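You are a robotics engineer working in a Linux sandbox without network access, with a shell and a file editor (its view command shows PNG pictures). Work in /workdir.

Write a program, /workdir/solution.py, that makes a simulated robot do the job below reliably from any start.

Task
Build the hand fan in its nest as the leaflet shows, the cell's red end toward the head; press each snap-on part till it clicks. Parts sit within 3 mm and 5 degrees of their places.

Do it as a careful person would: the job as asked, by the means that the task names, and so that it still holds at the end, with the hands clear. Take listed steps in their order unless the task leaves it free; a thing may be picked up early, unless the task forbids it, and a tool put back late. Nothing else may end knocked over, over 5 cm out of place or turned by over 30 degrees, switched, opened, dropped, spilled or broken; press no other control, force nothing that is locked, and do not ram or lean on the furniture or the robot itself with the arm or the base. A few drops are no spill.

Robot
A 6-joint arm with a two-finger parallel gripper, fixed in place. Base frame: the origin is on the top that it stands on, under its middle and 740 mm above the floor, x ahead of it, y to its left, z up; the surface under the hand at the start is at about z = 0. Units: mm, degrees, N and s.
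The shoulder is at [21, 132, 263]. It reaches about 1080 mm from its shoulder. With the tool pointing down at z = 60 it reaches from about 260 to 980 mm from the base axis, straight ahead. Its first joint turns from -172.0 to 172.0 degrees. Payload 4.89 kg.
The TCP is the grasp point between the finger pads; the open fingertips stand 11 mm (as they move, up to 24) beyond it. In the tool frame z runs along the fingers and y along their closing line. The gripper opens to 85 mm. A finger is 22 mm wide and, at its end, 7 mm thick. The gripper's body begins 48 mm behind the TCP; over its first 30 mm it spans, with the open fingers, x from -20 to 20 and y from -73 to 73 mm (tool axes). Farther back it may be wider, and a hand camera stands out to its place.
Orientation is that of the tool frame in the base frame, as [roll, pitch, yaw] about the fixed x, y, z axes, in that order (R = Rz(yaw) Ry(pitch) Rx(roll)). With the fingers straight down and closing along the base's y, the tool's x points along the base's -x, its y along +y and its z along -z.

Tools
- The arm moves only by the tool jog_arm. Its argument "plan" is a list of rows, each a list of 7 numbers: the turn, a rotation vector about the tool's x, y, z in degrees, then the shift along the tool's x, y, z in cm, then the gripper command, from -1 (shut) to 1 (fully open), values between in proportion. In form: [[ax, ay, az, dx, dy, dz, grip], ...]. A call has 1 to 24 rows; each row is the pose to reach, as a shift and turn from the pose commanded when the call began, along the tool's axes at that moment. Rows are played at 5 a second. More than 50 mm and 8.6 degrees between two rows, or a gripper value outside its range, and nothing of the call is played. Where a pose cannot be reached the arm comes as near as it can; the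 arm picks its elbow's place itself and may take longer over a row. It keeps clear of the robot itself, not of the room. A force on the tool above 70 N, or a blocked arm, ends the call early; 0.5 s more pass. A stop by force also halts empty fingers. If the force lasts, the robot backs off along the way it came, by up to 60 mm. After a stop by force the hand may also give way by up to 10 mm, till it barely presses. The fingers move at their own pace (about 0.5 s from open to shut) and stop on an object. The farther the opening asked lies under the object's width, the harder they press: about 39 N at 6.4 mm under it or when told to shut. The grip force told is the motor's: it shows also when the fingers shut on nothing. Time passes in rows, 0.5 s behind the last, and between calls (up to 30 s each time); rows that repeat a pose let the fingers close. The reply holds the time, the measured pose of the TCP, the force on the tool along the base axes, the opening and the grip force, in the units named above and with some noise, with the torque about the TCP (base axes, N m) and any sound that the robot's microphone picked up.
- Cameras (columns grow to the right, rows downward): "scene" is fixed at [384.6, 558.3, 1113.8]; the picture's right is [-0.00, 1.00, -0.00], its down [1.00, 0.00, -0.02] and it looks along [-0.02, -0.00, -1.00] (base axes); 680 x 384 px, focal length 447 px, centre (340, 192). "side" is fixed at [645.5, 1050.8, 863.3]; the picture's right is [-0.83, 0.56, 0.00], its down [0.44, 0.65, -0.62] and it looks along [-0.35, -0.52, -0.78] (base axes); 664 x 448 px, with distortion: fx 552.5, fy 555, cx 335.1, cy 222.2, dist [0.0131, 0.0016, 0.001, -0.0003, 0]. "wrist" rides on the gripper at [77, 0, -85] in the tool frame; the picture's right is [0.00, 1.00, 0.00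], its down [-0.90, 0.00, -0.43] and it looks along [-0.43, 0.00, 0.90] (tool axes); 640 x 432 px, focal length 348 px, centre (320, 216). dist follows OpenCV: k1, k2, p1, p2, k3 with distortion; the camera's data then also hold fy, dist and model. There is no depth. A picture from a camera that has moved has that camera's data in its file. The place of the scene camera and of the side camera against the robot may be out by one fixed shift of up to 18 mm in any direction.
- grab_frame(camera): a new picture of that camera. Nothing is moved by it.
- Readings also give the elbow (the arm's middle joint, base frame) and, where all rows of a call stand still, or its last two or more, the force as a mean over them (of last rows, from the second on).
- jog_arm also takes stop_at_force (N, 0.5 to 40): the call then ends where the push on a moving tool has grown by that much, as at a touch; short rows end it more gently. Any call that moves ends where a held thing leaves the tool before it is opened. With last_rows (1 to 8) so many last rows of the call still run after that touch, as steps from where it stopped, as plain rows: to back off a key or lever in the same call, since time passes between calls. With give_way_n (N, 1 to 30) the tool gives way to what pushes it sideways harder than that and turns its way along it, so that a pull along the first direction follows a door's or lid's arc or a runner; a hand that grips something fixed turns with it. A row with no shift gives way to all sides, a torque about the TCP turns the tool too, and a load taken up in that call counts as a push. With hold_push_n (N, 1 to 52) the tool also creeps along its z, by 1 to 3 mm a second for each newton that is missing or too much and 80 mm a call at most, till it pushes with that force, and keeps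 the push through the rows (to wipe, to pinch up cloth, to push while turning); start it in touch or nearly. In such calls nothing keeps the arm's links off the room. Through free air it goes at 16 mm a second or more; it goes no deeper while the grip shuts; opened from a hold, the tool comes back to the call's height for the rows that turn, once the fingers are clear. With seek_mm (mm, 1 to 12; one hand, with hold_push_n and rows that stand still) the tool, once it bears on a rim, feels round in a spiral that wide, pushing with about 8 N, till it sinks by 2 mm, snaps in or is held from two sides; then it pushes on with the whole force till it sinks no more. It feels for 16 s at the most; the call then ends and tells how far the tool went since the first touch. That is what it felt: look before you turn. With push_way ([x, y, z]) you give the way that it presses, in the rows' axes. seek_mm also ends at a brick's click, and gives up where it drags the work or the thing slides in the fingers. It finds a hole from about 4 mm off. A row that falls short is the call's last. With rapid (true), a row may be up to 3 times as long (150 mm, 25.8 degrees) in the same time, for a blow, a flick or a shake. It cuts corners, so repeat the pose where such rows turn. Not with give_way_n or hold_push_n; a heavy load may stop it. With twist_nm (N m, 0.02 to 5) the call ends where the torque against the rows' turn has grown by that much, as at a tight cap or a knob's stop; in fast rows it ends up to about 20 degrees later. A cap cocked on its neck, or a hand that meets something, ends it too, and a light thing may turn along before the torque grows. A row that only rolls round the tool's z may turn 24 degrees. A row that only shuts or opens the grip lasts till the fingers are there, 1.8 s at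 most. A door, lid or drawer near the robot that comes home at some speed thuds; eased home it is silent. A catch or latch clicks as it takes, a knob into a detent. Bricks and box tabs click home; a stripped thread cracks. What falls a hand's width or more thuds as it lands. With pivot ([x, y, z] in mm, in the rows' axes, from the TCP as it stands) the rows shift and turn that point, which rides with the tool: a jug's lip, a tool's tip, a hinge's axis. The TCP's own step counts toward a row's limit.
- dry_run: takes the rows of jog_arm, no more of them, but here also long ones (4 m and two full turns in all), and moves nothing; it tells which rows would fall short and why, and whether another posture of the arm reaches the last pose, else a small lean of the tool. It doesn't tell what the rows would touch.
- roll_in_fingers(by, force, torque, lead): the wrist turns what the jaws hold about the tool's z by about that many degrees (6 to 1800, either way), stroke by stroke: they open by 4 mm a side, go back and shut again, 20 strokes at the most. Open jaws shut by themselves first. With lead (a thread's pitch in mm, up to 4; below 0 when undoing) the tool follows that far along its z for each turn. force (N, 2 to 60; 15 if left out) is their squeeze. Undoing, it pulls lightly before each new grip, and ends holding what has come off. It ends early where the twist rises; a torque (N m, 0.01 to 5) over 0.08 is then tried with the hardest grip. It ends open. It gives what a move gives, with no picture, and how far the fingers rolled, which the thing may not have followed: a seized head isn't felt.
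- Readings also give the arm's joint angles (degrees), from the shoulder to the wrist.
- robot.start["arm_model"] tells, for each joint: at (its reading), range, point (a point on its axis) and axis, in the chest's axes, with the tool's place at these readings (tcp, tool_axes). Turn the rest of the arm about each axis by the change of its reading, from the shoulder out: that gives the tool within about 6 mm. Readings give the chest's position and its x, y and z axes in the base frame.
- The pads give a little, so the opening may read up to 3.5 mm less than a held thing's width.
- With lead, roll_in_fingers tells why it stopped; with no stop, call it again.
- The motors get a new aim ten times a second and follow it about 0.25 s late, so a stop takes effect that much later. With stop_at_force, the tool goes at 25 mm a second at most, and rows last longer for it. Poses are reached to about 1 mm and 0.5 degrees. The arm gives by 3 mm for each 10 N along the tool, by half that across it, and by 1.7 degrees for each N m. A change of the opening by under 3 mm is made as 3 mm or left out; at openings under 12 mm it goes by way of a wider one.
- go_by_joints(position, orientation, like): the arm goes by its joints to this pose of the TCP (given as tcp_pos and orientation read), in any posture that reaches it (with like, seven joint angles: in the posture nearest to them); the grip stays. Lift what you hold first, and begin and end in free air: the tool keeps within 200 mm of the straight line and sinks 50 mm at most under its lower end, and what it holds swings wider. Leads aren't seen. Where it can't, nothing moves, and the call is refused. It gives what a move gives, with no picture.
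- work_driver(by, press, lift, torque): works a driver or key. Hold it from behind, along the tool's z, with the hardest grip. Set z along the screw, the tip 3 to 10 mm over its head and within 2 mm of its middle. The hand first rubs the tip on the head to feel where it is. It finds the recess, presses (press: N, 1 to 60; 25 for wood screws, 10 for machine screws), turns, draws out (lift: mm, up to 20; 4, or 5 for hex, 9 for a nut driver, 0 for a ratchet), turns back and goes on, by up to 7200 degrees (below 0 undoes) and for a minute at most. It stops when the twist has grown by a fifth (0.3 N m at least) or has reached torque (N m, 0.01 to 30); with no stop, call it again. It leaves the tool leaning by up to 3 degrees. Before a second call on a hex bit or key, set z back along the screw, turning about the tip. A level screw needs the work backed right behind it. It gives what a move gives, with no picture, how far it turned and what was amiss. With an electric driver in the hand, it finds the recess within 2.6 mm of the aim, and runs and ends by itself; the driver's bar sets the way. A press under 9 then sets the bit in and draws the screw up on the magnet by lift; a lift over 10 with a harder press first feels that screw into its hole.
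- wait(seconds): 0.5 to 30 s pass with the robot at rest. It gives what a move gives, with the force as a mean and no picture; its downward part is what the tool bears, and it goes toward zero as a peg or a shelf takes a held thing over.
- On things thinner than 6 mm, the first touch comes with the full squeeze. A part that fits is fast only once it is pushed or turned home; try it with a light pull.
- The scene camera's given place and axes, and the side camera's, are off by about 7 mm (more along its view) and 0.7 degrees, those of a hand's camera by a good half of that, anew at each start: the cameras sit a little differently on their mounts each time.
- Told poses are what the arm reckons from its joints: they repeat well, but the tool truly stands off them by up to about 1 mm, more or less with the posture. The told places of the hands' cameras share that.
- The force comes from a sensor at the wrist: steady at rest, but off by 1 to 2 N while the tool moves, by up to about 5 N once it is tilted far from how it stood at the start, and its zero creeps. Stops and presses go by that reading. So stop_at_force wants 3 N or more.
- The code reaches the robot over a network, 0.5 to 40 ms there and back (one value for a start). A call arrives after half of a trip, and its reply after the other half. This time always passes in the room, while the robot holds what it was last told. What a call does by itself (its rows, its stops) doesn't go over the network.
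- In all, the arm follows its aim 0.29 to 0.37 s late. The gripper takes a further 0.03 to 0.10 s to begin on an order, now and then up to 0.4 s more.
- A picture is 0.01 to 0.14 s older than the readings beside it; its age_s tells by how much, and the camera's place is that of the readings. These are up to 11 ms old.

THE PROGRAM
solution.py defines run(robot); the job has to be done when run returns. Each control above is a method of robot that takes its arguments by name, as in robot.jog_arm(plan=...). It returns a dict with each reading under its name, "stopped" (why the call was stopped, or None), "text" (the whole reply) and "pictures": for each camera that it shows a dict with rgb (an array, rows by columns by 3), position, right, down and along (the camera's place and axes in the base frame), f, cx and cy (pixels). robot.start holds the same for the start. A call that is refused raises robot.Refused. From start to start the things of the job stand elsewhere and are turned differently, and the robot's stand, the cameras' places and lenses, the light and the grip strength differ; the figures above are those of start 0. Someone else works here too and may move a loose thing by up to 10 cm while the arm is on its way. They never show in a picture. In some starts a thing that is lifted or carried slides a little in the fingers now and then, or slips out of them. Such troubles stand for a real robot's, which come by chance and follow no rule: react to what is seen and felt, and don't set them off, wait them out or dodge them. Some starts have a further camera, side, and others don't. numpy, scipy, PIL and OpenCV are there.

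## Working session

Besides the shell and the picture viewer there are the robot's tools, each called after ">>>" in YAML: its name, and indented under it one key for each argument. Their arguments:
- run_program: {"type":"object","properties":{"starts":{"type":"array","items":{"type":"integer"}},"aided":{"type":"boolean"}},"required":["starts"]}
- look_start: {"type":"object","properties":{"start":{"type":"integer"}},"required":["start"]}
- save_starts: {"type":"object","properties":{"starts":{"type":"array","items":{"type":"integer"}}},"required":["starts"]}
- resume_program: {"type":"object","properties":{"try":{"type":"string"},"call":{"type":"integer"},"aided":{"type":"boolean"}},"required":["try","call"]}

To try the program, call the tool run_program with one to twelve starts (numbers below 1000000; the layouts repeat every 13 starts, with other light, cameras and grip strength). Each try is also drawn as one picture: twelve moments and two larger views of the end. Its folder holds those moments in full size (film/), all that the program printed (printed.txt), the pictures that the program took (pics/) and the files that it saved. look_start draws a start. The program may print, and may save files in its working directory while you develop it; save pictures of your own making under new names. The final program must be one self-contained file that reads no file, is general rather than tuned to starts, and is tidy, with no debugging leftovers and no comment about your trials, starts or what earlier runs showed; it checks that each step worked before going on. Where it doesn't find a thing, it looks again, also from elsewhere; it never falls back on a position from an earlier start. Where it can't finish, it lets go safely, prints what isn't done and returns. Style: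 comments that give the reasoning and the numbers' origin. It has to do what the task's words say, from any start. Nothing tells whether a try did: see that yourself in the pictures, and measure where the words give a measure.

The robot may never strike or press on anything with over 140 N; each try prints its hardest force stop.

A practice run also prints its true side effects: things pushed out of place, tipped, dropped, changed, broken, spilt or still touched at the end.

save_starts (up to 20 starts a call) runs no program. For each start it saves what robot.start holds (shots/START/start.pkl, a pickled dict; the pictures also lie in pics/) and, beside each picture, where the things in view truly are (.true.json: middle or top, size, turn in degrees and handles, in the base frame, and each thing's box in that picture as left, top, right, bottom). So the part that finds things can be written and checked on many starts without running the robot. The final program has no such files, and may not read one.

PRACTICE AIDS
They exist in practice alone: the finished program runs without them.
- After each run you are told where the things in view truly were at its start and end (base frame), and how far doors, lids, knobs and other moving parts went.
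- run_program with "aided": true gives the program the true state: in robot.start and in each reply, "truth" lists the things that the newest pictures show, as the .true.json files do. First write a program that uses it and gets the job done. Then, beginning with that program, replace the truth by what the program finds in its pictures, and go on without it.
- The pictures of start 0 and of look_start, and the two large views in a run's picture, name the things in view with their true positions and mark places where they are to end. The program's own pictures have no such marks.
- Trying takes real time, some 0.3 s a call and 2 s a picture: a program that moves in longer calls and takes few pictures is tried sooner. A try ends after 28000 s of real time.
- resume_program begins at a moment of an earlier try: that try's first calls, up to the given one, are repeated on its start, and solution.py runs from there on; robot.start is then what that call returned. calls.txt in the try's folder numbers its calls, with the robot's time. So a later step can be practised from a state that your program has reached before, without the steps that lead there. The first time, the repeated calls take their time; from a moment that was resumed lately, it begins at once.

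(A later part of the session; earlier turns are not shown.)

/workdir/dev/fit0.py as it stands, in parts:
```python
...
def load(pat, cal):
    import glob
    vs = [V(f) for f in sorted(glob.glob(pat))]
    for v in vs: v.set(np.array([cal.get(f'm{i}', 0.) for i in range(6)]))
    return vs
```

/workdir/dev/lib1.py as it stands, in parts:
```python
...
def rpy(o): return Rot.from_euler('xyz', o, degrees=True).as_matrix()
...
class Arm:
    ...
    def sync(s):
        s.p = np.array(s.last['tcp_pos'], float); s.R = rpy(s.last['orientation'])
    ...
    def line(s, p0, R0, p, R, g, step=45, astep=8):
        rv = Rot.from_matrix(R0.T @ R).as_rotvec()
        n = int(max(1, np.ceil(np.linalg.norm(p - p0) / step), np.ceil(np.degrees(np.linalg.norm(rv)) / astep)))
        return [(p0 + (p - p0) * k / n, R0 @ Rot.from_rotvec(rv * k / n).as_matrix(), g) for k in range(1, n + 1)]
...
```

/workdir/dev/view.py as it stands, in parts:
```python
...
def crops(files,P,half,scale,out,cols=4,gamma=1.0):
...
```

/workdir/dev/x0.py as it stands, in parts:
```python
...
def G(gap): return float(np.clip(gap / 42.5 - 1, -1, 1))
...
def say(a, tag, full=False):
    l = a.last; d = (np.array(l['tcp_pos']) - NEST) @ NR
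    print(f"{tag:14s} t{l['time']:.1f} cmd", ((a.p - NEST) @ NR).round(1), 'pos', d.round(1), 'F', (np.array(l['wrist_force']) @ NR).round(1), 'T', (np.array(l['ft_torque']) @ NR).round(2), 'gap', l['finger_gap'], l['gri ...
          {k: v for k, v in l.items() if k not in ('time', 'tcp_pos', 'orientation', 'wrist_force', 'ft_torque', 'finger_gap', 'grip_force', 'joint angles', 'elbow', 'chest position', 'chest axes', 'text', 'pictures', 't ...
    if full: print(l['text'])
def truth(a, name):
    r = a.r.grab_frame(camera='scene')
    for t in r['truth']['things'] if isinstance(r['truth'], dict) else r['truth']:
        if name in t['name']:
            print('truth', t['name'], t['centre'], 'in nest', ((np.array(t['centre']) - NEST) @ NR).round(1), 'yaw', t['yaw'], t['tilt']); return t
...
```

```bash
cd /workdir; cut -c1-260 runs/007_start12/printed.txt | head -50; cd runs/007_start12; python3 ../../dev/view.py ../../dev/m1.png 3 0.8 n shell_held.pkl shell_over.pkl shell_down.pkl shell_in_0.pkl motor_held.pkl motor_over.pkl motor_touch.pkl motor_pushed.pkl motor_in.pkl; cat calls.txt | cut -c1-150
```

```text
at grasp       t7.0 cmd [-356.8   40.2   19.1] pos [-356.3   40.    19. ] F [-0.8 -0.2  1.2] T [ 0.04 -0.08  0.03] gap 60.5 0.0 {}
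closed         t8.6 cmd [-356.8   40.2   19.1] pos [-356.4   40.1   19.4] F [-0.5  1.1  3.7] T [ 0.04 -0.1   0.05] gap 32.5 27.2 {'mean force': [-0.38, -0.44, 1.51]}
lifted         t9.9 cmd [-356.8   40.2   59.1] pos [-356.6   40.1   59.3] F [-0.6 -0.1  0.3] T [ 0.04 -0.06  0.  ] gap 32.5 27.6 {}
over           t12.8 cmd [-85.    0.   56.3] pos [-84.9  -0.3  56.2] F [-0.4  0.3  1.1] T [-0.05 -0.04  0.02] gap 32.5 27.4 {'mean force': [-0.01, -0.43, 0.51]}
near           t13.8 cmd [-85.    0.   40.3] pos [-84.7  -0.3  40.5] F [-1.1  0.2  0.8] T [-0.03 -0.11  0.01] gap 32.5 27.3 {}
STOPPED stopped in row 6: the force on the tool changed by as much as was asked; the commanded pose now lies on the row's line, as far along as the tool got
touch          t15.6 cmd [-84.9  -0.3  37.6] pos [-84.9  -0.3  37.6] F [-0.8 -0.1  1.7] T [ 0.02 -0.02  0.01] gap 32.5 26.7 {'stopped': "stopped in row 6: the force on the tool changed by as much as was asked; the commanded pose now lies on the row's line, as 
time: 15.6
tcp_pos: [562.6, -214.1, 49.8]
orientation: [-180.0, -0.2, 44.5]
wrist_force: [-0.5, -0.6, 1.7]
ft_torque: [0.03, 0.0, 0.01]
finger_gap: 32.5
grip_force: 26.7
joint angles: [-37.3, 31.6, 0.0, 116.6, 148.2, 89.8, 98.1]
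elbow: [241.1, -130.0, 625.1]
joints allow a turn about the tool's z of: [70.0, -270.0]
chest position: [0.0, -0.1, 263.1]
chest axes: [[1.0, 0.0, 0.0], [0.0, 1.0, 0.0], [0.0, 0.0, 1.0]]
stopped in row 6: the force on the tool changed by as much as was asked; the commanded pose now lies on the row's line, as far along as the tool got
wait           t16.6 cmd [-84.9  -0.3  37.6] pos [-84.9  -0.3  37.7] F [-0.9  0.2  1.5] T [-0.01 -0.07  0.01] gap 32.5 27.8 {'mean force': [-0.6, -0.53, 1.64]}
open           t18.1 cmd [-84.9  -0.3  37.6] pos [-84.9  -0.3  37.6] F [-0.7  0.3  1.8] T [-0.04 -0.08  0.01] gap 55.7 0.0 {'mean force': [-0.56, -0.28, 1.7]}
truth rear shell [589.0, -189.0, 33.0] in nest [-48.5  -1.1  20.8] yaw -45.0 0
truth fan motor [405.0, 45.0, 12.0] in nest [-1.400e+01  2.945e+02 -2.000e-01] yaw 123.0 0
at grasp       t25.8 cmd [-14.  294.5  20.6] pos [-15.4 295.2  20.2] F [-0.6 -0.1  1.4] T [ 0.04 -0.06  0.  ] gap 45.6 0.0 {}
closed         t27.6 cmd [-14.  294.5  20.6] pos [-15.4 295.2  20.3] F [-0.5 -0.1  1. ] T [-0.01 -0.05 -0.01] gap 23.5 46.8 {'mean force': [-0.29, -0.23, 1.52]}
lifted         t28.9 cmd [-14.  294.5  60.6] pos [-15.9 295.7  60.1] F [-0.8 -0.6  0.2] T [ 0.09 -0.11 -0.01] gap 23.5 46.9 {}
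over           t32.4 cmd [ 0.   0.  49.8] pos [-0.6  0.8 49.2] F [-0.6  0.1  1. ] T [-0.01 -0.06  0.01] gap 23.5 47.0 {'mean force': [-0.18, -0.54, 0.68]}
STOPPED stopped in row 11: the force on the tool changed by as much as was asked; the commanded pose now lies on the row's line, as far along as the tool got
touch          t35.1 cmd [-0.4 -0.  42.1] pos [-0.4 -0.  42.1] F [-0.9 -0.4  1.6] T [ 0.02 -0.08  0.02] gap 23.5 46.5 {'stopped': "stopped in row 11: the force on the tool changed by as much as was asked; the commanded pose now lies on the row's line, as far a
time: 35.1
tcp_pos: [622.3, -154.3, 54.3]
orientation: [-179.9, -0.2, -134.9]
wrist_force: [-0.4, -0.9, 1.6]
ft_torque: [0.07, -0.04, 0.02]
finger_gap: 23.5
grip_force: 46.5
joint angles: [-28.6, 34.2, 0.0, 110.1, 144.3, 90.2, -73.6]
elbow: [272.9, -108.0, 615.1]
joints allow a turn about the tool's z of: [240.0, -100.0]
chest position: [0.0, -0.1, 263.1]
chest axes: [[1.0, 0.0, 0.0], [0.0, 1.0, 0.0], [0.0, 0.0, 1.0]]
stopped in row 11: the force on the tool changed by as much as was asked; the commanded pose now lies on the row's line, as far along as the tool got
wait           t36.2 cmd [-0.4 -0.  42.1] pos [-0.1  0.2 42.5] F [-2.9 -1.9  2. ] T [ 0.08 -0.02  0.01] gap 23.5 46.8 {'mean force': [-0.7, -2.28, 1.94]}
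push 0         t37.0 cmd [-0.4 -0.  40.6] pos [-0.1  0.1 42.4] F [-2.8 -0.1  6. ] T [ 0.12 -0.08  0.01] gap 23.5 46.5 {}
push 1         t37.9 cmd [-0.4 -0.  39.1] pos [-0.4 -0.  42.1] F [-4.8  0.3  8.5] T [0.07 0.   0.03] gap 23.5 46.8 {}
push 2         t38.8 cmd [-0.4 -0.  37.6] pos [-0.4 -0.  42.1] F [-5.6  0.8 11.2] T [ 0.09 -0.04  0.02] gap 23.5 46.3 {}
push 3         t39.6 cmd [-0.4 -0.  36.1] pos [-0.7 -0.1 41.8] F [-6.9  1.5 15.5] T [ 0.15 -0.06  0.04] gap 23.5 47.0 {}
push 4         t40.4 cmd [-0.4 -0.  34.6] pos [-1.3 -0.4 41. ] F [-7.9  2.  17.3] T [ 0.13 -0.01  0.05] gap 23.5 46.7 {}
push 5         t41.3 cmd [-0.4 -0.  33.1] pos [-1.5 -0.4 40.9] F [-9.3  2.1 20.9] T [ 0.23 -0.01  0.06] gap 23.5 46.6 {}
1 5.5 s jog_arm
2 7.0 s jog_arm
3 8.6 s jog_arm
4 9.9 s jog_arm
5 9.9 s grab_frame
6 12.8 s jog_arm
7 12.8 s grab_frame
8 13.8 s jog_arm
9 15.6 s jog_arm
10 16.6 s wait
11 16.6 s grab_frame
12 18.1 s jog_arm
13 19.4 s jog_arm
14 19.4 s grab_frame
15 19.4 s grab_frame
16 19.4 s grab_frame
17 24.3 s jog_arm
18 25.8 s jog_arm
19 27.6 s jog_arm
20 28.9 s jog_arm
21 28.9 s grab_frame
22 32.4 s jog_arm
23 32.4 s grab_frame
24 35.1 s jog_arm
25 36.2 s wait
26 36.2 s grab_frame
27 37.0 s jog_arm
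28 37.9 s jog_arm
29 38.8 s jog_arm
30 39.6 s jog_arm
31 40.4 s jog_arm
32 41.3 s jog_arm
33 42.1 s jog_arm
34 43.0 s jog_arm
35 43.9 s jog_arm
36 44.7 s jog_arm
37 44.7 s grab_frame
38 45.6 s jog_arm
39 47.9 s jog_arm
40 49.1 s jog_arm
41 49.1 s grab_frame
42 49.2 s grab_frame
```

View /workdir/dev/m1.png

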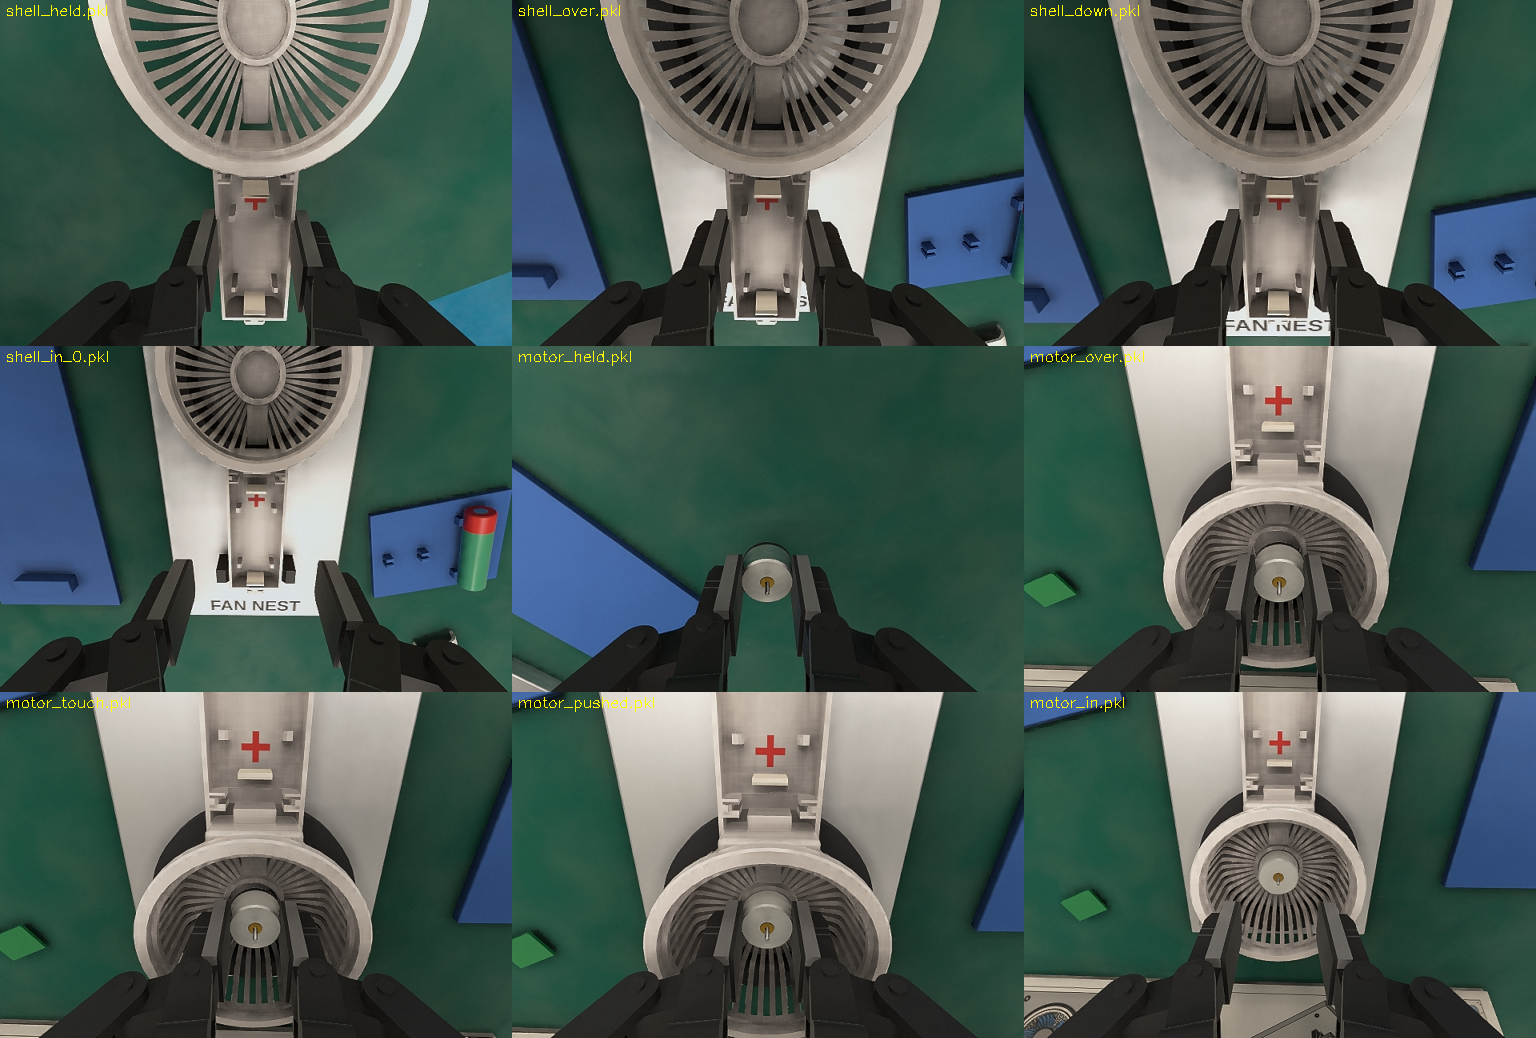

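```bash
cd /workdir; cat > dev/x2.py <<'E'
def run(robot):
    a = Arm(robot); a.g = G(16)
    R = a.R
    say(a, 'start')
    for f in (20, 35, 50):
        a.last = robot.jog_arm(plan=[[0, 0, 0, 0, 0, 0, a.g]] * 12, hold_push_n=f, give_way_n=2); a.sync(); say(a, f'hold {f}', True)
    a.last = robot.jog_arm(plan=[[0, 0, 0, 0, 0, -1.5, a.g]] * 2); a.sync(); say(a, f'back', True)
    truth(a, 'motor')
    for k in range(6):
        a.last = robot.jog_arm(plan=[[0, 0, 0, 0, 0, -0.2, a.g]]); a.sync(); say(a, f'pull')
    truth(a, 'motor');truth(a, 'shell')
E
cat dev/lib1.py dev/x0.py dev/x2.py > solution.py; grep -v "^[a-z_ ]*:" runs/006_start12/printed.txt | cut -c1-150 | tail -12
```

```text
   wait t 85.4 cmd [ 429.8 -230.    29.7] pos [429.8, -230.0, 29.7] [-180.0, 0.0, 180.0] F [-0.4, -0.7, 1.2] T [0.09, -0.04, 0.0] gap 0.0 38.9 {}
 t 86.6 cmd [ 430. -230.   60.] pos [430.5, -230.2, 60.0] [-180.0, 0.0, 180.0] F [-0.5, -1.1, 0.6] T [0.16, -0.07, -0.02] gap 0.0 38.5 {}
 t 87.5 cmd [ 430.2 -229.8   60.2] pos [430.5, -230.2, 59.9] [179.9, 0.0, 180.0] F [-0.4, -1.1, 0.4] T [0.16, -0.06, -0.02] gap 0.0 39.0 {}
 t 88.3 cmd [ 430.4 -229.6   60.4] pos [430.6, -230.2, 59.9] [179.9, 0.0, 180.0] F [-0.4, -1.0, 0.6] T [0.15, -0.05, -0.01] gap 0.0 39.0 {}
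 t 89.2 cmd [ 430.6 -229.4   60.6] pos [430.7, -230.1, 60.8] [-180.0, 0.0, 180.0] F [-0.1, -1.5, 0.4] T [0.23, 0.01, -0.01] gap 0.0 39.1 {}
 t 90.0 cmd [ 430.8 -229.2   60.8] pos [430.9, -229.3, 60.7] [-180.0, 0.0, 180.0] F [-0.3, -1.4, 0.1] T [0.21, -0.03, -0.01] gap 0.0 39.0 {}
 t 90.8 cmd [ 431. -229.   61.] pos [430.9, -229.3, 60.7] [179.9, 0.0, 180.0] F [-0.4, -1.5, 0.2] T [0.21, -0.05, 0.0] gap 0.0 38.8 {}
 t 91.7 cmd [ 430.8 -229.2   60.8] pos [430.9, -229.3, 60.7] [179.9, 0.0, 180.0] F [-0.1, -1.6, 0.2] T [0.23, -0.01, 0.0] gap 0.0 38.8 {}
 t 92.5 cmd [ 430.6 -229.4   60.6] pos [430.9, -229.3, 60.7] [-180.0, 0.0, 180.0] F [-0.2, -1.9, 0.1] T [0.27, -0.03, 0.0] gap 0.0 39.7 {}
 t 93.4 cmd [ 430.4 -229.6   60.4] pos [430.8, -230.0, 60.8] [179.9, 0.0, 180.0] F [-0.4, -1.1, 0.4] T [0.17, -0.04, 0.0] gap 0.0 39.6 {}
 t 94.2 cmd [ 430.2 -229.8   60.2] pos [430.8, -230.0, 60.9] [179.9, 0.0, 180.0] F [-0.4, -1.3, 0.3] T [0.19, -0.04, 0.01] gap 0.0 38.6 {}
 t 95.1 cmd [ 430. -230.   60.] pos [430.9, -230.2, 59.8] [179.9, 0.0, 180.0] F [-0.7, -0.8, 0.5] T [0.11, -0.07, 0.0] gap 0.0 39.0 {}
```

>>> resume_program:
  try: "runs/007_start12"
  call: 36
  aided: true

```text
start 12: the program ran to its end; ended at 60 s after 13 calls; force stops 0; side effects: hf shell is still touched; hf motor is still touched; picture: runs/008_start12/film.png
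truly, at the start (base frame, mm): rear shell middle [378.0, -368.0, 18.0], turned -74.0 degrees; circuit board middle [753.0, -229.0, 3.0], turned 160.0 degrees; fan motor middle [405.0, 45.0, 12.0], turned 123.0 degrees; small rotor middle [254.0, 110.0, 8.0], turned 128.0 degrees; battery cell middle [657.0, -352.0, 15.0], turned -32.0 degrees; handle cover middle [573.0, -470.0, 10.0], turned -18.0 degrees; speed knob middle [878.0, -423.0, 5.0], turned -33.0 degrees; tail loop middle [207.0, -65.0, 12.0], turned -151.0 degrees; front guard middle [787.0, -516.0, 6.0], turned -164.0 degrees; hub cap middle [497.0, -528.0, 5.0], turned -147.0 degrees; hand fan leaflet middle [796.0, -23.0, 133.0], turned -47.0 degrees; shell rest middle [446.0, -91.0, 8.0], turned -45.0 degrees
truly, at the end (base frame, mm): rear shell middle [585.0, -188.0, 39.0], turned -44.0 degrees; circuit board middle [753.0, -229.0, 3.0], turned 160.0 degrees; fan motor middle [618.0, -153.0, 34.0], turned 168.0 degrees; small rotor middle [254.0, 110.0, 8.0], turned 128.0 degrees; battery cell middle [657.0, -352.0, 15.0], turned -32.0 degrees; handle cover middle [573.0, -470.0, 10.0], turned -18.0 degrees; speed knob middle [878.0, -423.0, 5.0], turned -33.0 degrees; tail loop middle [207.0, -65.0, 12.0], turned -151.0 degrees; front guard middle [787.0, -516.0, 6.0], turned -164.0 degrees; hub cap middle [497.0, -528.0, 5.0], turned -147.0 degrees; shell rest middle [446.0, -91.0, 8.0], turned -45.0 degrees; cell holder middle [638.0, -340.0, 7.0], turned -32.0 degrees; hand fan leaflet middle [796.0, -23.0, 133.0], turned -47.0 degrees
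.35, 0.04, 32.96]
ft_torque: [-0.01, -0.03, 0.0]
finger_gap: 23.5
grip_force: 46.6
joint angles: [-29.4, 34.7, 0.0, 111.2, 146.8, 88.6, -74.0]
elbow: [274.1, -113.0, 613.0]
joints allow a turn about the tool's z of: [250.0, -100.0]
chest position: [-0.1, -0.1, 263.1]
chest axes: [[1.0, 0.0, 0.0007], [0.0, 1.0, -0.0002], [-0.0007, 0.0002, 1.0]]
heard: snap
hold 50        t53.9 cmd [-2.1 -0.6 34. ] pos [-2.1 -0.6 34. ] F [-2.3  0.3 49.4] T [ 0.01  0.11 -0.01] gap 23.5 47.4 {'mean force': [-2.61, -0.4, 47.5]}
time: 53.9
tcp_pos: [621.5, -155.9, 46.2]
orientation: [-179.7, 1.7, -135.5]
wrist_force: [-1.9, -1.4, 49.4]
mean force: [-2.61, -0.4, 47.5]
ft_torque: [-0.07, 0.09, -0.01]
finger_gap: 23.5
grip_force: 47.4
joint angles: [-29.5, 35.0, 0.0, 111.1, 146.7, 88.4, -74.0]
elbow: [275.0, -114.0, 611.0]
joints allow a turn about the tool's z of: [250.0, -100.0]
chest position: [-0.2, -0.0, 263.1]
chest axes: [[1.0, 0.0, 0.001], [0.0, 1.0, -0.0003], [-0.001, 0.0003, 1.0]]
back           t54.9 cmd [-2.  -0.5 34.1] pos [-2.  -0.5 34.1] F [  1.7 -11.2  11.9] T [-0.24  0.04  0.01] gap 23.5 46.6 {}
time: 54.9
tcp_pos: [621.5, -155.8, 46.3]
orientation: [-179.7, 1.7, -135.5]
wrist_force: [9.1, -6.8, 11.9]
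ft_torque: [-0.2, -0.14, 0.01]
finger_gap: 23.5
grip_force: 46.6
joint angles: [-29.5, 34.9, 0.0, 111.1, 146.8, 88.5, -74.0]
elbow: [275.0, -113.1, 612.1]
joints allow a turn about the tool's z of: [250.0, -100.0]
chest position: [0.0, -0.1, 263.1]
chest axes: [[1.0, 0.0, 0.0002], [0.0, 1.0, -0.0001], [-0.0002, 0.0001, 1.0]]
truth fan motor [622.0, -155.0, 29.0] in nest [-1.1 -0.3 16.8] yaw 168.0 0
pull           t55.8 cmd [-2.  -0.4 34.2] pos [-2.  -0.4 34.2] F [  4.7 -11.6   7.2] T [-0.18 -0.11  0.02] gap 23.5 47.0 {}
pull           t56.6 cmd [-2.1  0.8 35. ] pos [-2.1  0.8 35. ] F [  3.3 -10.    5.2] T [-0.15 -0.12  0.04] gap 23.5 46.4 {}
pull           t57.5 cmd [-2.1  1.6 36.2] pos [-2.1  1.6 36.2] F [ 3.4 -8.8  3.3] T [-0.09 -0.15  0.1 ] gap 23.5 47.3 {}
pull           t58.4 cmd [-2.8  2.5 37.2] pos [-2.8  2.5 37.2] F [ 2.4 -6.   2.8] T [-0.04 -0.06  0.04] gap 23.5 46.7 {}
pull           t59.2 cmd [-3.3  3.2 38.4] pos [-3.3  3.2 38.4] F [ 0.9 -3.3  1.2] T [-0.01 -0.11  0.06] gap 23.5 47.2 {}
pull           t60.0 cmd [-3.9  4.  39.7] pos [-3.9  4.  39.7] F [-0.6 -0.3 -0.5] T [ 0.04 -0.07  0.01] gap 23.5 46.9 {}
truth fan motor [618.0, -153.0, 34.0] in nest [-2.6  4.  21.8] yaw 168.0 1
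truth rear shell [585.0, -188.0, 39.0] in nest [-50.6   2.4  26.8] yaw -44.0 1
```

```bash
cd /workdir; cut -c1-260 runs/008_start12/printed.txt | grep -v "^chest\|^elbow\|^joint" | head -50
```

```text
start          t44.7 cmd [-1.3 -0.8 37.4] pos [-1.3 -0.8 37.4] F [-9.4  4.6 26. ] T [0.13 0.18 0.05] gap 23.5 46.7 {'arm_model': {'at': [-4.7, 3.28, 0.0, 110.65, 113.86, 90.01, -4.7], 'range': [[-170.0, 170.0], [-95.0, 112.0], [0.0, 0.0], [2.0, 164.0], [-66.0,
hold 20        t47.8 cmd [-2.1 -0.  37.1] pos [-2.1 -0.  37.1] F [-2.  -0.9 19.8] T [-0.    0.08  0.  ] gap 23.5 47.0 {'mean force': [-1.49, -2.17, 20.19]}
time: 47.8
tcp_pos: [621.1, -155.5, 49.3]
orientation: [-178.9, 1.1, -135.5]
wrist_force: [-0.8, -2.1, 19.8]
mean force: [-1.49, -2.17, 20.19]
ft_torque: [-0.06, 0.06, 0.0]
finger_gap: 23.5
grip_force: 47.0
hold 35        t50.8 cmd [-2.3 -0.6 36. ] pos [-2.3 -0.6 36. ] F [-1.7  1.6 34. ] T [-0.03 -0.01  0.  ] gap 23.5 46.6 {'mean force': [-2.35, 0.04, 32.96], 'heard': 'snap'}
time: 50.8
tcp_pos: [621.4, -156.0, 48.2]
orientation: [-179.5, 1.6, -135.4]
wrist_force: [-2.3, -0.1, 34.0]
mean force: [-2.35, 0.04, 32.96]
ft_torque: [-0.01, -0.03, 0.0]
finger_gap: 23.5
grip_force: 46.6
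heard: snap
hold 50        t53.9 cmd [-2.1 -0.6 34. ] pos [-2.1 -0.6 34. ] F [-2.3  0.3 49.4] T [ 0.01  0.11 -0.01] gap 23.5 47.4 {'mean force': [-2.61, -0.4, 47.5]}
time: 53.9
tcp_pos: [621.5, -155.9, 46.2]
orientation: [-179.7, 1.7, -135.5]
wrist_force: [-1.9, -1.4, 49.4]
mean force: [-2.61, -0.4, 47.5]
ft_torque: [-0.07, 0.09, -0.01]
finger_gap: 23.5
grip_force: 47.4
back           t54.9 cmd [-2.  -0.5 34.1] pos [-2.  -0.5 34.1] F [  1.7 -11.2  11.9] T [-0.24  0.04  0.01] gap 23.5 46.6 {}
time: 54.9
tcp_pos: [621.5, -155.8, 46.3]
orientation: [-179.7, 1.7, -135.5]
wrist_force: [9.1, -6.8, 11.9]
ft_torque: [-0.2, -0.14, 0.01]
finger_gap: 23.5
grip_force: 46.6
truth fan motor [622.0, -155.0, 29.0] in nest [-1.1 -0.3 16.8] yaw 168.0 0
pull           t55.8 cmd [-2.  -0.4 34.2] pos [-2.  -0.4 34.2] F [  4.7 -11.6   7.2] T [-0.18 -0.11  0.02] gap 23.5 47.0 {}
pull           t56.6 cmd [-2.1  0.8 35. ] pos [-2.1  0.8 35. ] F [  3.3 -10.    5.2] T [-0.15 -0.12  0.04] gap 23.5 46.4 {}
pull           t57.5 cmd [-2.1  1.6 36.2] pos [-2.1  1.6 36.2] F [ 3.4 -8.8  3.3] T [-0.09 -0.15  0.1 ] gap 23.5 47.3 {}
pull           t58.4 cmd [-2.8  2.5 37.2] pos [-2.8  2.5 37.2] F [ 2.4 -6.   2.8] T [-0.04 -0.06  0.04] gap 23.5 46.7 {}
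pull           t59.2 cmd [-3.3  3.2 38.4] pos [-3.3  3.2 38.4] F [ 0.9 -3.3  1.2] T [-0.01 -0.11  0.06] gap 23.5 47.2 {}
pull           t60.0 cmd [-3.9  4.  39.7] pos [-3.9  4.  39.7] F [-0.6 -0.3 -0.5] T [ 0.04 -0.07  0.01] gap 23.5 46.9 {}
truth fan motor [618.0, -153.0, 34.0] in nest [-2.6  4.  21.8] yaw 168.0 1
truth rear shell [585.0, -188.0, 39.0] in nest [-50.6   2.4  26.8] yaw -44.0 1
```

```bash
cd /workdir
python3 - <<'E'
import pickle,numpy as np,sys
sys.path.insert(0,'dev')
from lib1 import *
np.set_printoptions(suppress=True,precision=2,linewidth=200)
for s in range(13):
    st=pickle.load(open(f'shots/{s}/start.pkl','rb'))
    R=rpy(st['orientation']);p=np.array(st['tcp_pos'])
    c=st['pictures']['wrist']
    print(s,'tcp',p,st['orientation'],'cam',(np.array(c['position'])-p)@R,np.array(c['along'])@R,c['f'],c['rgb'].shape,[k for k in c if k not in('rgb','position','right','down','along','f','cx','cy')])
    for n in ('scene','side'):
        if n in st['pictures']:
            c=st['pictures'][n]; print('    ',n,np.array(c['position']),np.array(c['along']),c['f'],c['rgb'].shape,{k:c[k] for k in c if k not in('rgb','position','right','down','along','f','cx','cy')})
E
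```

```text
0 tcp [492.4 267.8 345.1] [-180.0, 0.0, 179.9] cam [ 76.1   -0.03 -85.  ] [-0.43 -0.    0.9 ] 347.6 (432, 640, 3) ['age_s']
     scene [ 384.6  558.3 1113.8] [-0.02 -0.   -1.  ] 446.9 (384, 680, 3) {'age_s': 0.047}
     side [ 645.5 1050.8  863.3] [-0.35 -0.52 -0.78] 552.5 (448, 664, 3) {'fy': 555.0, 'dist': array([ 0.01,  0.  ,  0.  , -0.  ,  0.  ]), 'model': 'radial', 'age_s': 0.027}
1 tcp [418.8 138.2 340.8] [180.0, 0.0, 180.0] cam [ 77.5   0.  -85.3] [-0.43  0.    0.9 ] 347.6 (432, 640, 3) ['age_s']
     scene [ 554.2 -558.7  998.6] [-0.02  0.35 -0.94] 359.8 (384, 680, 3) {'age_s': 0.083}
     side [ 90.6 415.5 687.8] [ 0.4  -0.64 -0.65] 479.8 (448, 664, 3) {'fy': 481.9, 'dist': array([ 0.01,  0.  ,  0.  , -0.  ,  0.  ]), 'model': 'radial', 'age_s': 0.046}
2 tcp [285.2 483.  331. ] [-179.8, 0.0, -179.9] cam [ 76.8    0.34 -84.8 ] [-0.43  0.    0.9 ] 347.6 (432, 640, 3) ['age_s']
     scene [ 694.8  571.1 1065.9] [-0.37 -0.18 -0.91] 527.5 (384, 680, 3) {'age_s': 0.053}
     side [ 425.1 -311.4  682.4] [-0.03  0.79 -0.61] 537.2 (448, 664, 3) {'fy': 539.6, 'dist': array([ 0.01,  0.  ,  0.  , -0.  ,  0.  ]), 'model': 'radial', 'age_s': 0.088}
3 tcp [ 456.9 -346.5  294.7] [-179.9, 0.0, 180.0] cam [ 77.3    0.35 -85.5 ] [-0.43  0.    0.9 ] 347.6 (432, 640, 3) ['age_s']
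     scene [  39.4 -559.  1065.5] [ 0.17  0.05 -0.99] 415.2 (384, 680, 3) {'age_s': 0.043}
     side [  -20.3 -1112.    764. ] [ 0.28  0.64 -0.72] 464.1 (448, 664, 3) {'fy': 466.2, 'dist': array([ 0.01,  0.  ,  0.  , -0.  ,  0.  ]), 'model': 'radial', 'age_s': 0.039}
4 tcp [483.1 284.7 321.4] [-180.0, 0.1, -179.9] cam [ 77.05   0.63 -85.23] [-0.43 -0.    0.9 ] 347.6 (432, 640, 3) ['age_s']
     scene [ 467.3  517.3 1053.7] [-0.13  0.12 -0.98] 517.2 (384, 680, 3) {'age_s': 0.015}
     side [ 894.7 1045.  1177.8] [-0.43 -0.35 -0.83] 597.2 (448, 664, 3) {'fy': 599.8, 'dist': array([ 0.01,  0.  ,  0.  , -0.  ,  0.  ]), 'model': 'radial', 'age_s': 0.047}
5 tcp [-14.7 388.  254.3] [180.0, 0.0, 180.0] cam [ 77.3  -0.3 -84.8] [-0.43  0.    0.9 ] 347.6 (432, 640, 3) ['age_s']
     scene [540.3 401.3 998.2] [-0.27  0.17 -0.95] 489.8 (384, 680, 3) {'age_s': 0.038}
     side [811.5   4.  597.4] [-0.59  0.61 -0.53] 597.2 (448, 664, 3) {'fy': 599.8, 'dist': array([ 0.01,  0.  ,  0.  , -0.  ,  0.  ]), 'model': 'radial', 'age_s': 0.037}
6 tcp [362.  502.4 326.3] [-180.0, -0.1, -180.0] cam [ 76.55   0.5  -85.07] [-0.43 -0.    0.9 ] 347.6 (432, 640, 3) ['age_s']
     scene [ 484.6  629.4 1038.9] [-0.15 -0.04 -0.99] 406.6 (384, 680, 3) {'age_s': 0.078}
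     side [727.2  21.9 800.3] [-0.36  0.53 -0.77] 556.9 (448, 664, 3) {'fy': 559.4, 'dist': array([ 0.01,  0.  ,  0.  , -0.  ,  0.  ]), 'model': 'radial', 'age_s': 0.065}
7 tcp [-27.5 633.9 277. ] [-180.0, 0.0, 180.0] cam [ 77.2  -0.1 -84.8] [-0.43  0.    0.9 ] 347.6 (432, 640, 3) ['age_s']
     scene [ 519.1  226.2 1015. ] [-0.19  0.31 -0.93] 407.9 (384, 680, 3) {'age_s': 0.06}
     side [622.3 993.7 822. ] [-0.32 -0.51 -0.79] 502.0 (448, 664, 3) {'fy': 504.2, 'dist': array([ 0.01,  0.  ,  0.  , -0.  ,  0.  ]), 'model': 'radial', 'age_s': 0.113}
8 tcp [ 362.9 -302.7  341.9] [-180.0, 0.0, 180.0] cam [ 76.8  -0.6 -85.2] [-0.43  0.    0.9 ] 347.6 (432, 640, 3) ['age_s']
     scene [ 550.  -616.6 1047.1] [-0.19  0.06 -0.98] 486.2 (384, 680, 3) {'age_s': 0.112}
     side [  846.5 -1247.   1026.5] [-0.39  0.57 -0.72] 597.2 (448, 664, 3) {'fy': 599.8, 'dist': array([ 0.01,  0.  ,  0.  , -0.  ,  0.  ]), 'model': 'radial', 'age_s': 0.117}
9 tcp [573.  109.2 308. ] [-180.0, 0.0, -180.0] cam [ 77.4  -0.4 -85.1] [-0.43  0.    0.9 ] 347.6 (432, 640, 3) ['age_s']
     scene [919.6  18.4 970.2] [-0.3  -0.23 -0.92] 372.6 (384, 680, 3) {'age_s': 0.084}
     side [1372.4  518.1  838. ] [-0.59 -0.6  -0.55] 597.2 (448, 664, 3) {'fy': 599.8, 'dist': array([ 0.01,  0.  ,  0.  , -0.  ,  0.  ]), 'model': 'radial', 'age_s': 0.102}
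10 tcp [ 420.1 -283.3  341.4] [-179.9, 0.0, -180.0] cam [ 77.2    0.05 -84.8 ] [-0.43 -0.    0.9 ] 347.6 (432, 640, 3) ['age_s']
     scene [ 673.9 -381.8 1026.5] [-0.21  0.2  -0.96] 480.7 (384, 680, 3) {'age_s': 0.106}
     side [ -59.4 -446.2  778.6] [ 0.61  0.29 -0.74] 597.2 (448, 664, 3) {'fy': 599.8, 'dist': array([ 0.01,  0.  ,  0.  , -0.  ,  0.  ]), 'model': 'radial', 'age_s': 0.124}
11 tcp [ 482.5 -403.3  317.4] [180.0, 0.0, -180.0] cam [ 77.3   0.2 -85.2] [-0.43 -0.    0.9 ] 347.6 (432, 640, 3) ['age_s']
     scene [ 544.1  -58.5 1024.8] [-0.02 -0.09 -1.  ] 415.3 (384, 680, 3) {'age_s': 0.051}
     side [1006.1  518.4 1006. ] [-0.42 -0.57 -0.71] 597.2 (448, 664, 3) {'fy': 599.8, 'dist': array([ 0.01,  0.  ,  0.  , -0.  ,  0.  ]), 'model': 'radial', 'age_s': 0.059}
12 tcp [551.6  94.1 286.1] [180.0, -0.1, -180.0] cam [ 76.75   0.9  -85.17] [-0.43  0.    0.9 ] 347.6 (432, 640, 3) ['age_s']
     scene [ 122.3 -205.6 1047.5] [ 0.38 -0.1  -0.92] 361.7 (384, 680, 3) {'age_s': 0.1}
     side [ 653.4 -877.9  867. ] [-0.14  0.62 -0.77] 472.3 (448, 664, 3) {'fy': 474.5, 'dist': array([ 0.01,  0.  ,  0.  , -0.  ,  0.  ]), 'model': 'radial', 'age_s': 0.097}
```

```bash
cd /workdir; python3 - <<'E'
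import pickle,numpy as np,sys,glob,os
sys.path.insert(0,'dev')
from lib1 import *
np.set_printoptions(suppress=True,precision=2,linewidth=200)
for f in sorted(glob.glob('runs/007_start12/*.pkl'),key=os.path.getmtime)+sorted(glob.glob('runs/006_start12/*.pkl')):
    r=pickle.load(open(f,'rb')); c=r['pictures']['wrist']
    R=rpy(r['orientation']);p=np.array(r['tcp_pos'])
    Rc=np.array([c['right'],c['down'],c['along']]).T
    CR=np.array([[0,1,0],[-0.90277,0,-0.43013],[-0.43013,0,0.90277]]).T
    Rt=Rc@CR.T
    print(f[5:-4].ljust(26),p,r['orientation'],'cam in tool',(np.array(c['position'])-p)@R,'base err',np.array(c['position'])-Rt@[77,0,-85]-p,Rot.from_matrix(R.T@Rt).as_rotvec(degrees=True))
print(c['position'],c['right'],c['along'])
E
```

```text
007_start12/shell_held     [ 341.4 -377.    71.5] [-179.9, -4.9, 16.1] cam in tool [ 77.25  -0.74 -85.11] base err [0.11 0.98 0.03] [0.11 0.08 0.  ]
007_start12/shell_over     [ 562.6 -214.1   68.4] [-180.0, -0.2, 44.5] cam in tool [ 77.44  -0.6  -85.33] base err [-0.03  0.86  0.21] [ 0.06  0.09 -0.03]
007_start12/shell_down     [ 562.6 -214.1   49.9] [-180.0, -0.2, 44.5] cam in tool [ 77.44  -0.32 -84.93] base err [ 0.09  0.62 -0.11] [ 0.06  0.04 -0.02]
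007_start12/shell_in_0     [ 562.6 -213.8  110. ] [-180.0, -0.2, 45.0] cam in tool [ 77.23  -0.57 -85.13] base err [-0.17  0.63  0.06] [ 0.03  0.06 -0.03]
007_start12/motor_held     [402.8  44.5  72.3] [180.0, 0.0, -179.7] cam in tool [ 76.7   0.8 -85.1] base err [0.38 0.96 0.17] [-0.1  -0.06 -0.  ]
007_start12/motor_over     [ 621.6 -153.9   61.4] [-179.9, -0.1, -134.9] cam in tool [ 76.16   0.34 -85.27] base err [0.36 0.95 0.34] [-0.07 -0.06  0.02]
007_start12/motor_touch    [ 622.4 -153.9   54.7] [-179.9, -0.3, -134.9] cam in tool [ 76.74   0.48 -84.9 ] base err [-0.03  0.65  0.06] [-0.03 -0.12  0.04]
007_start12/motor_pushed   [ 622.2 -155.3   49.5] [-179.8, -0.6, -134.9] cam in tool [ 76.55   0.26 -84.9 ] base err [0.2  0.6  0.01] [-0.01 -0.08 -0.01]
007_start12/motor_in       [ 622.2 -153.8   95.3] [-179.8, -0.1, -135.0] cam in tool [ 76.09   0.55 -84.97] base err [0.23 1.13 0.02] [-0.04 -0.04 -0.02]
006_start12/fing_0         [ 430.  -230.1   31.6] [179.9, 0.0, 180.0] cam in tool [ 76.9    0.95 -85.  ] base err [0.14 1.02 0.04] [-0.05 -0.03  0.  ]
006_start12/fing_12        [ 429.9 -229.8   31.8] [-180.0, 0.0, 180.0] cam in tool [ 76.9   0.5 -85.1] base err [0.15 0.69 0.16] [-0.14 -0.04  0.01]
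006_start12/fing_24        [ 430.  -230.1   32.1] [-180.0, 0.0, 180.0] cam in tool [ 77.    0.6 -85.3] base err [0.05 0.78 0.36] [-0.13 -0.04  0.01]
006_start12/fing_40        [ 430.2 -229.5   32.1] [-180.0, 0.0, 180.0] cam in tool [ 76.8   0.6 -85.1] base err [0.27 0.75 0.17] [-0.1  -0.05 -0.  ]
006_start12/fing_60        [ 429.7 -230.4   31.8] [-180.0, 0.0, 180.0] cam in tool [ 76.6   0.7 -85. ] base err [0.47 0.8  0.08] [-0.08 -0.05  0.01]
006_start12/fing_85        [ 429.8 -229.8   31.7] [-179.9, 0.0, -180.0] cam in tool [ 76.8    0.55 -85.1 ] base err [0.31 0.73 0.2 ] [-0.12 -0.07 -0.  ]
006_start12/nest_0         [ 570.4 -221.1  171.8] [-179.8, -0.1, -90.0] cam in tool [ 75.85   0.1  -84.87] base err [-0.01  1.29 -0.01] [ 0.02 -0.09  0.05]
006_start12/nest_1         [ 570.1 -155.4  129.3] [-180.0, -25.1, -90.0] cam in tool [ 76.47  -0.2  -85.21] base err [0.21 0.86 0.05] [ 0.02 -0.15 -0.01]
006_start12/nest_10        [ 611.8 -257.1  128.8] [179.9, -24.9, 135.1] cam in tool [ 77.38   0.14 -84.91] base err [-0.08  0.61  0.06] [-0.11  0.05 -0.05]
006_start12/nest_11        [ 532.1 -177.4  142. ] [179.9, 21.9, 134.8] cam in tool [ 76.99   0.35 -85.27] base err [0.18 0.35 0.21] [-0.03  0.03  0.02]
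006_start12/nest_12        [ 569.7 -209.5  171.4] [-179.8, 0.0, 90.1] cam in tool [ 77.6    0.14 -85.3 ] base err [0.21 0.76 0.15] [-0.04  0.11 -0.01]
006_start12/nest_13        [ 569.9 -274.4  128.6] [180.0, -24.9, 90.1] cam in tool [ 77.49   0.06 -84.75] base err [ 0.09  0.78 -0.1 ] [-0.06  0.12  0.04]
006_start12/nest_14        [ 569.7 -161.9  142.3] [179.9, 22.0, 90.1] cam in tool [ 77.42  -0.07 -85.21] base err [-0.16  0.51 -0.08] [0.03 0.06 0.03]
006_start12/nest_15        [ 574.  -210.3  171.4] [179.8, 0.2, 45.2] cam in tool [ 77.13  -0.49 -85.07] base err [-0.21  0.57 -0.03] [-0.    0.08  0.05]
006_start12/nest_16        [ 527.6 -256.9  128.7] [179.9, -25.0, 45.2] cam in tool [ 77.49  -0.51 -85.02] base err [0.03 0.82 0.17] [-0.02  0.09  0.06]
006_start12/nest_17        [ 607.3 -177.3  142. ] [179.8, 22.0, 45.1] cam in tool [ 77.35  -0.37 -85.29] base err [-0.01  0.68  0.03] [0.07 0.06 0.01]
006_start12/nest_18        [ 576.4 -214.6  171.2] [179.9, 0.0, 0.0] cam in tool [ 76.8   -0.35 -85.6 ] base err [-0.19  0.61  0.59] [0.12 0.01 0.05]
006_start12/nest_19        [ 510.4 -214.8  129.4] [-179.8, -24.9, -0.3] cam in tool [ 76.95  -0.67 -84.78] base err [ 0.02  0.89 -0.21] [ 0.13 -0.02  0.02]
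006_start12/nest_2         [ 570.2 -268.2  142.4] [-179.9, 22.0, -90.1] cam in tool [ 76.14  -0.43 -84.9 ] base err [0.36 0.92 0.4 ] [-0.03 -0.09 -0.02]
006_start12/nest_20        [ 622.8 -214.7  141.8] [180.0, 21.9, 0.0] cam in tool [ 76.68  -0.3  -85.14] base err [-0.21  0.44  0.18] [ 0.1   0.04 -0.01]
006_start12/nest_3         [ 565.7 -219.4  171.5] [-179.7, 0.1, -134.9] cam in tool [ 76.22   0.25 -85.24] base err [0.32 0.88 0.3 ] [-0.07 -0.05 -0.03]
006_start12/nest_4         [ 612.2 -173.   129.1] [-179.9, -25.0, -135.0] cam in tool [ 76.52   0.42 -85.47] base err [0.21 1.02 0.29] [-0.09 -0.13 -0.01]
006_start12/nest_5         [ 532.4 -252.9  141.8] [-179.7, 22.1, -134.9] cam in tool [ 75.98   0.16 -85.03] base err [0.54 0.83 0.48] [-0.04 -0.04  0.01]
006_start12/nest_6         [ 564.2 -214.7  171.3] [-179.8, -0.1, -179.9] cam in tool [ 76.85   0.64 -84.97] base err [0.27 0.76 0.08] [-0.1  -0.08  0.02]
006_start12/nest_7         [ 629.2 -215.5  129. ] [179.7, -25.0, 180.0] cam in tool [ 77.09   0.74 -84.87] base err [ 0.01  0.85 -0.04] [-0.04 -0.07 -0.04]
006_start12/nest_8         [ 516.7 -215.2  142.3] [180.0, 22.0, 179.8] cam in tool [ 76.66   0.64 -85.22] base err [0.27 0.76 0.42] [-0.09 -0.05  0.01]
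006_start12/nest_9         [ 565.9 -211.   171.8] [-180.0, -0.1, 134.9] cam in tool [ 77.37   0.57 -85.07] base err [0.19 0.8  0.01] [-0.07  0.04 -0.01]
[ 511.8 -155.9  257. ] [0.71 0.71 0.  ] [ 0.3 -0.3 -0.9]
```

```bash
cd /workdir; ls runs/005_start12/*.pkl runs/005_start6/*.pkl runs/006_start4/*.pkl | xargs -n1 basename | tr '\n' ' '; python3 - <<'E'
import sys,glob; sys.path.insert(0,'dev')
from view import *
crops(sorted(glob.glob('runs/005_start12/cover_*.pkl')),[573,-470,10],170,1.15,'dev/m1.png',4,1.6)
E
```

```text
cap_0_a.pkl cap_0_b.pkl cap_180_a.pkl cap_180_b.pkl cap_270_a.pkl cap_270_b.pkl cap_90_a.pkl cap_90_b.pkl cover_0_a.pkl cover_0_b.pkl cover_180_a.pkl cover_180_b.pkl cover_270_a.pkl cover_270_b.pkl cover_90_a.pkl cover_90_b.pkl holder_180_a.pkl holder_180_b.pkl holder_270_a.pkl holder_270_b.pkl holder_90_a.pkl holder_90_b.pkl motor_0_a.pkl motor_0_b.pkl motor_180_a.pkl motor_270_a.pkl motor_270_b.pkl motor_90_a.pkl motor_90_b.pkl nest_180_a.pkl nest_270_a.pkl nest_90_a.pkl shellh_180_a.pkl shellh_180_b.pkl shellh_270_a.pkl shellh_270_b.pkl shellh_90_a.pkl shellh_90_b.pkl shellt_0_a.pkl shellt_0_b.pkl shellt_180_a.pkl shellt_180_b.pkl shellt_270_a.pkl shellt_270_b.pkl shellt_90_a.pkl shellt_90_b.pkl board_0_a.pkl board_0_b.pkl board_180_a.pkl board_180_b.pkl board_270_a.pkl board_270_b.pkl board_90_a.pkl board_90_b.pkl guard_0_a.pkl guard_180_a.pkl guard_180_b.pkl guard_270_a.pkl guard_270_b.pkl guard_90_a.pkl knob_0_a.pkl knob_180_a.pkl knob_180_b.pkl knob_270_a.pkl knob_270_b.pkl knob_90_a.pkl rotor_0_a.pkl rotor_0_b.pkl rotor_180_a.pkl rotor_180_b.pkl rotor_270_a.pkl rotor_270_b.pkl rotor_90_a.pkl rotor_90_b.pkl tail_0_a.pkl tail_0_b.pkl tail_180_a.pkl tail_180_b.pkl tail_270_a.pkl tail_270_b.pkl tail_90_a.pkl tail_90_b.pkl 
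```

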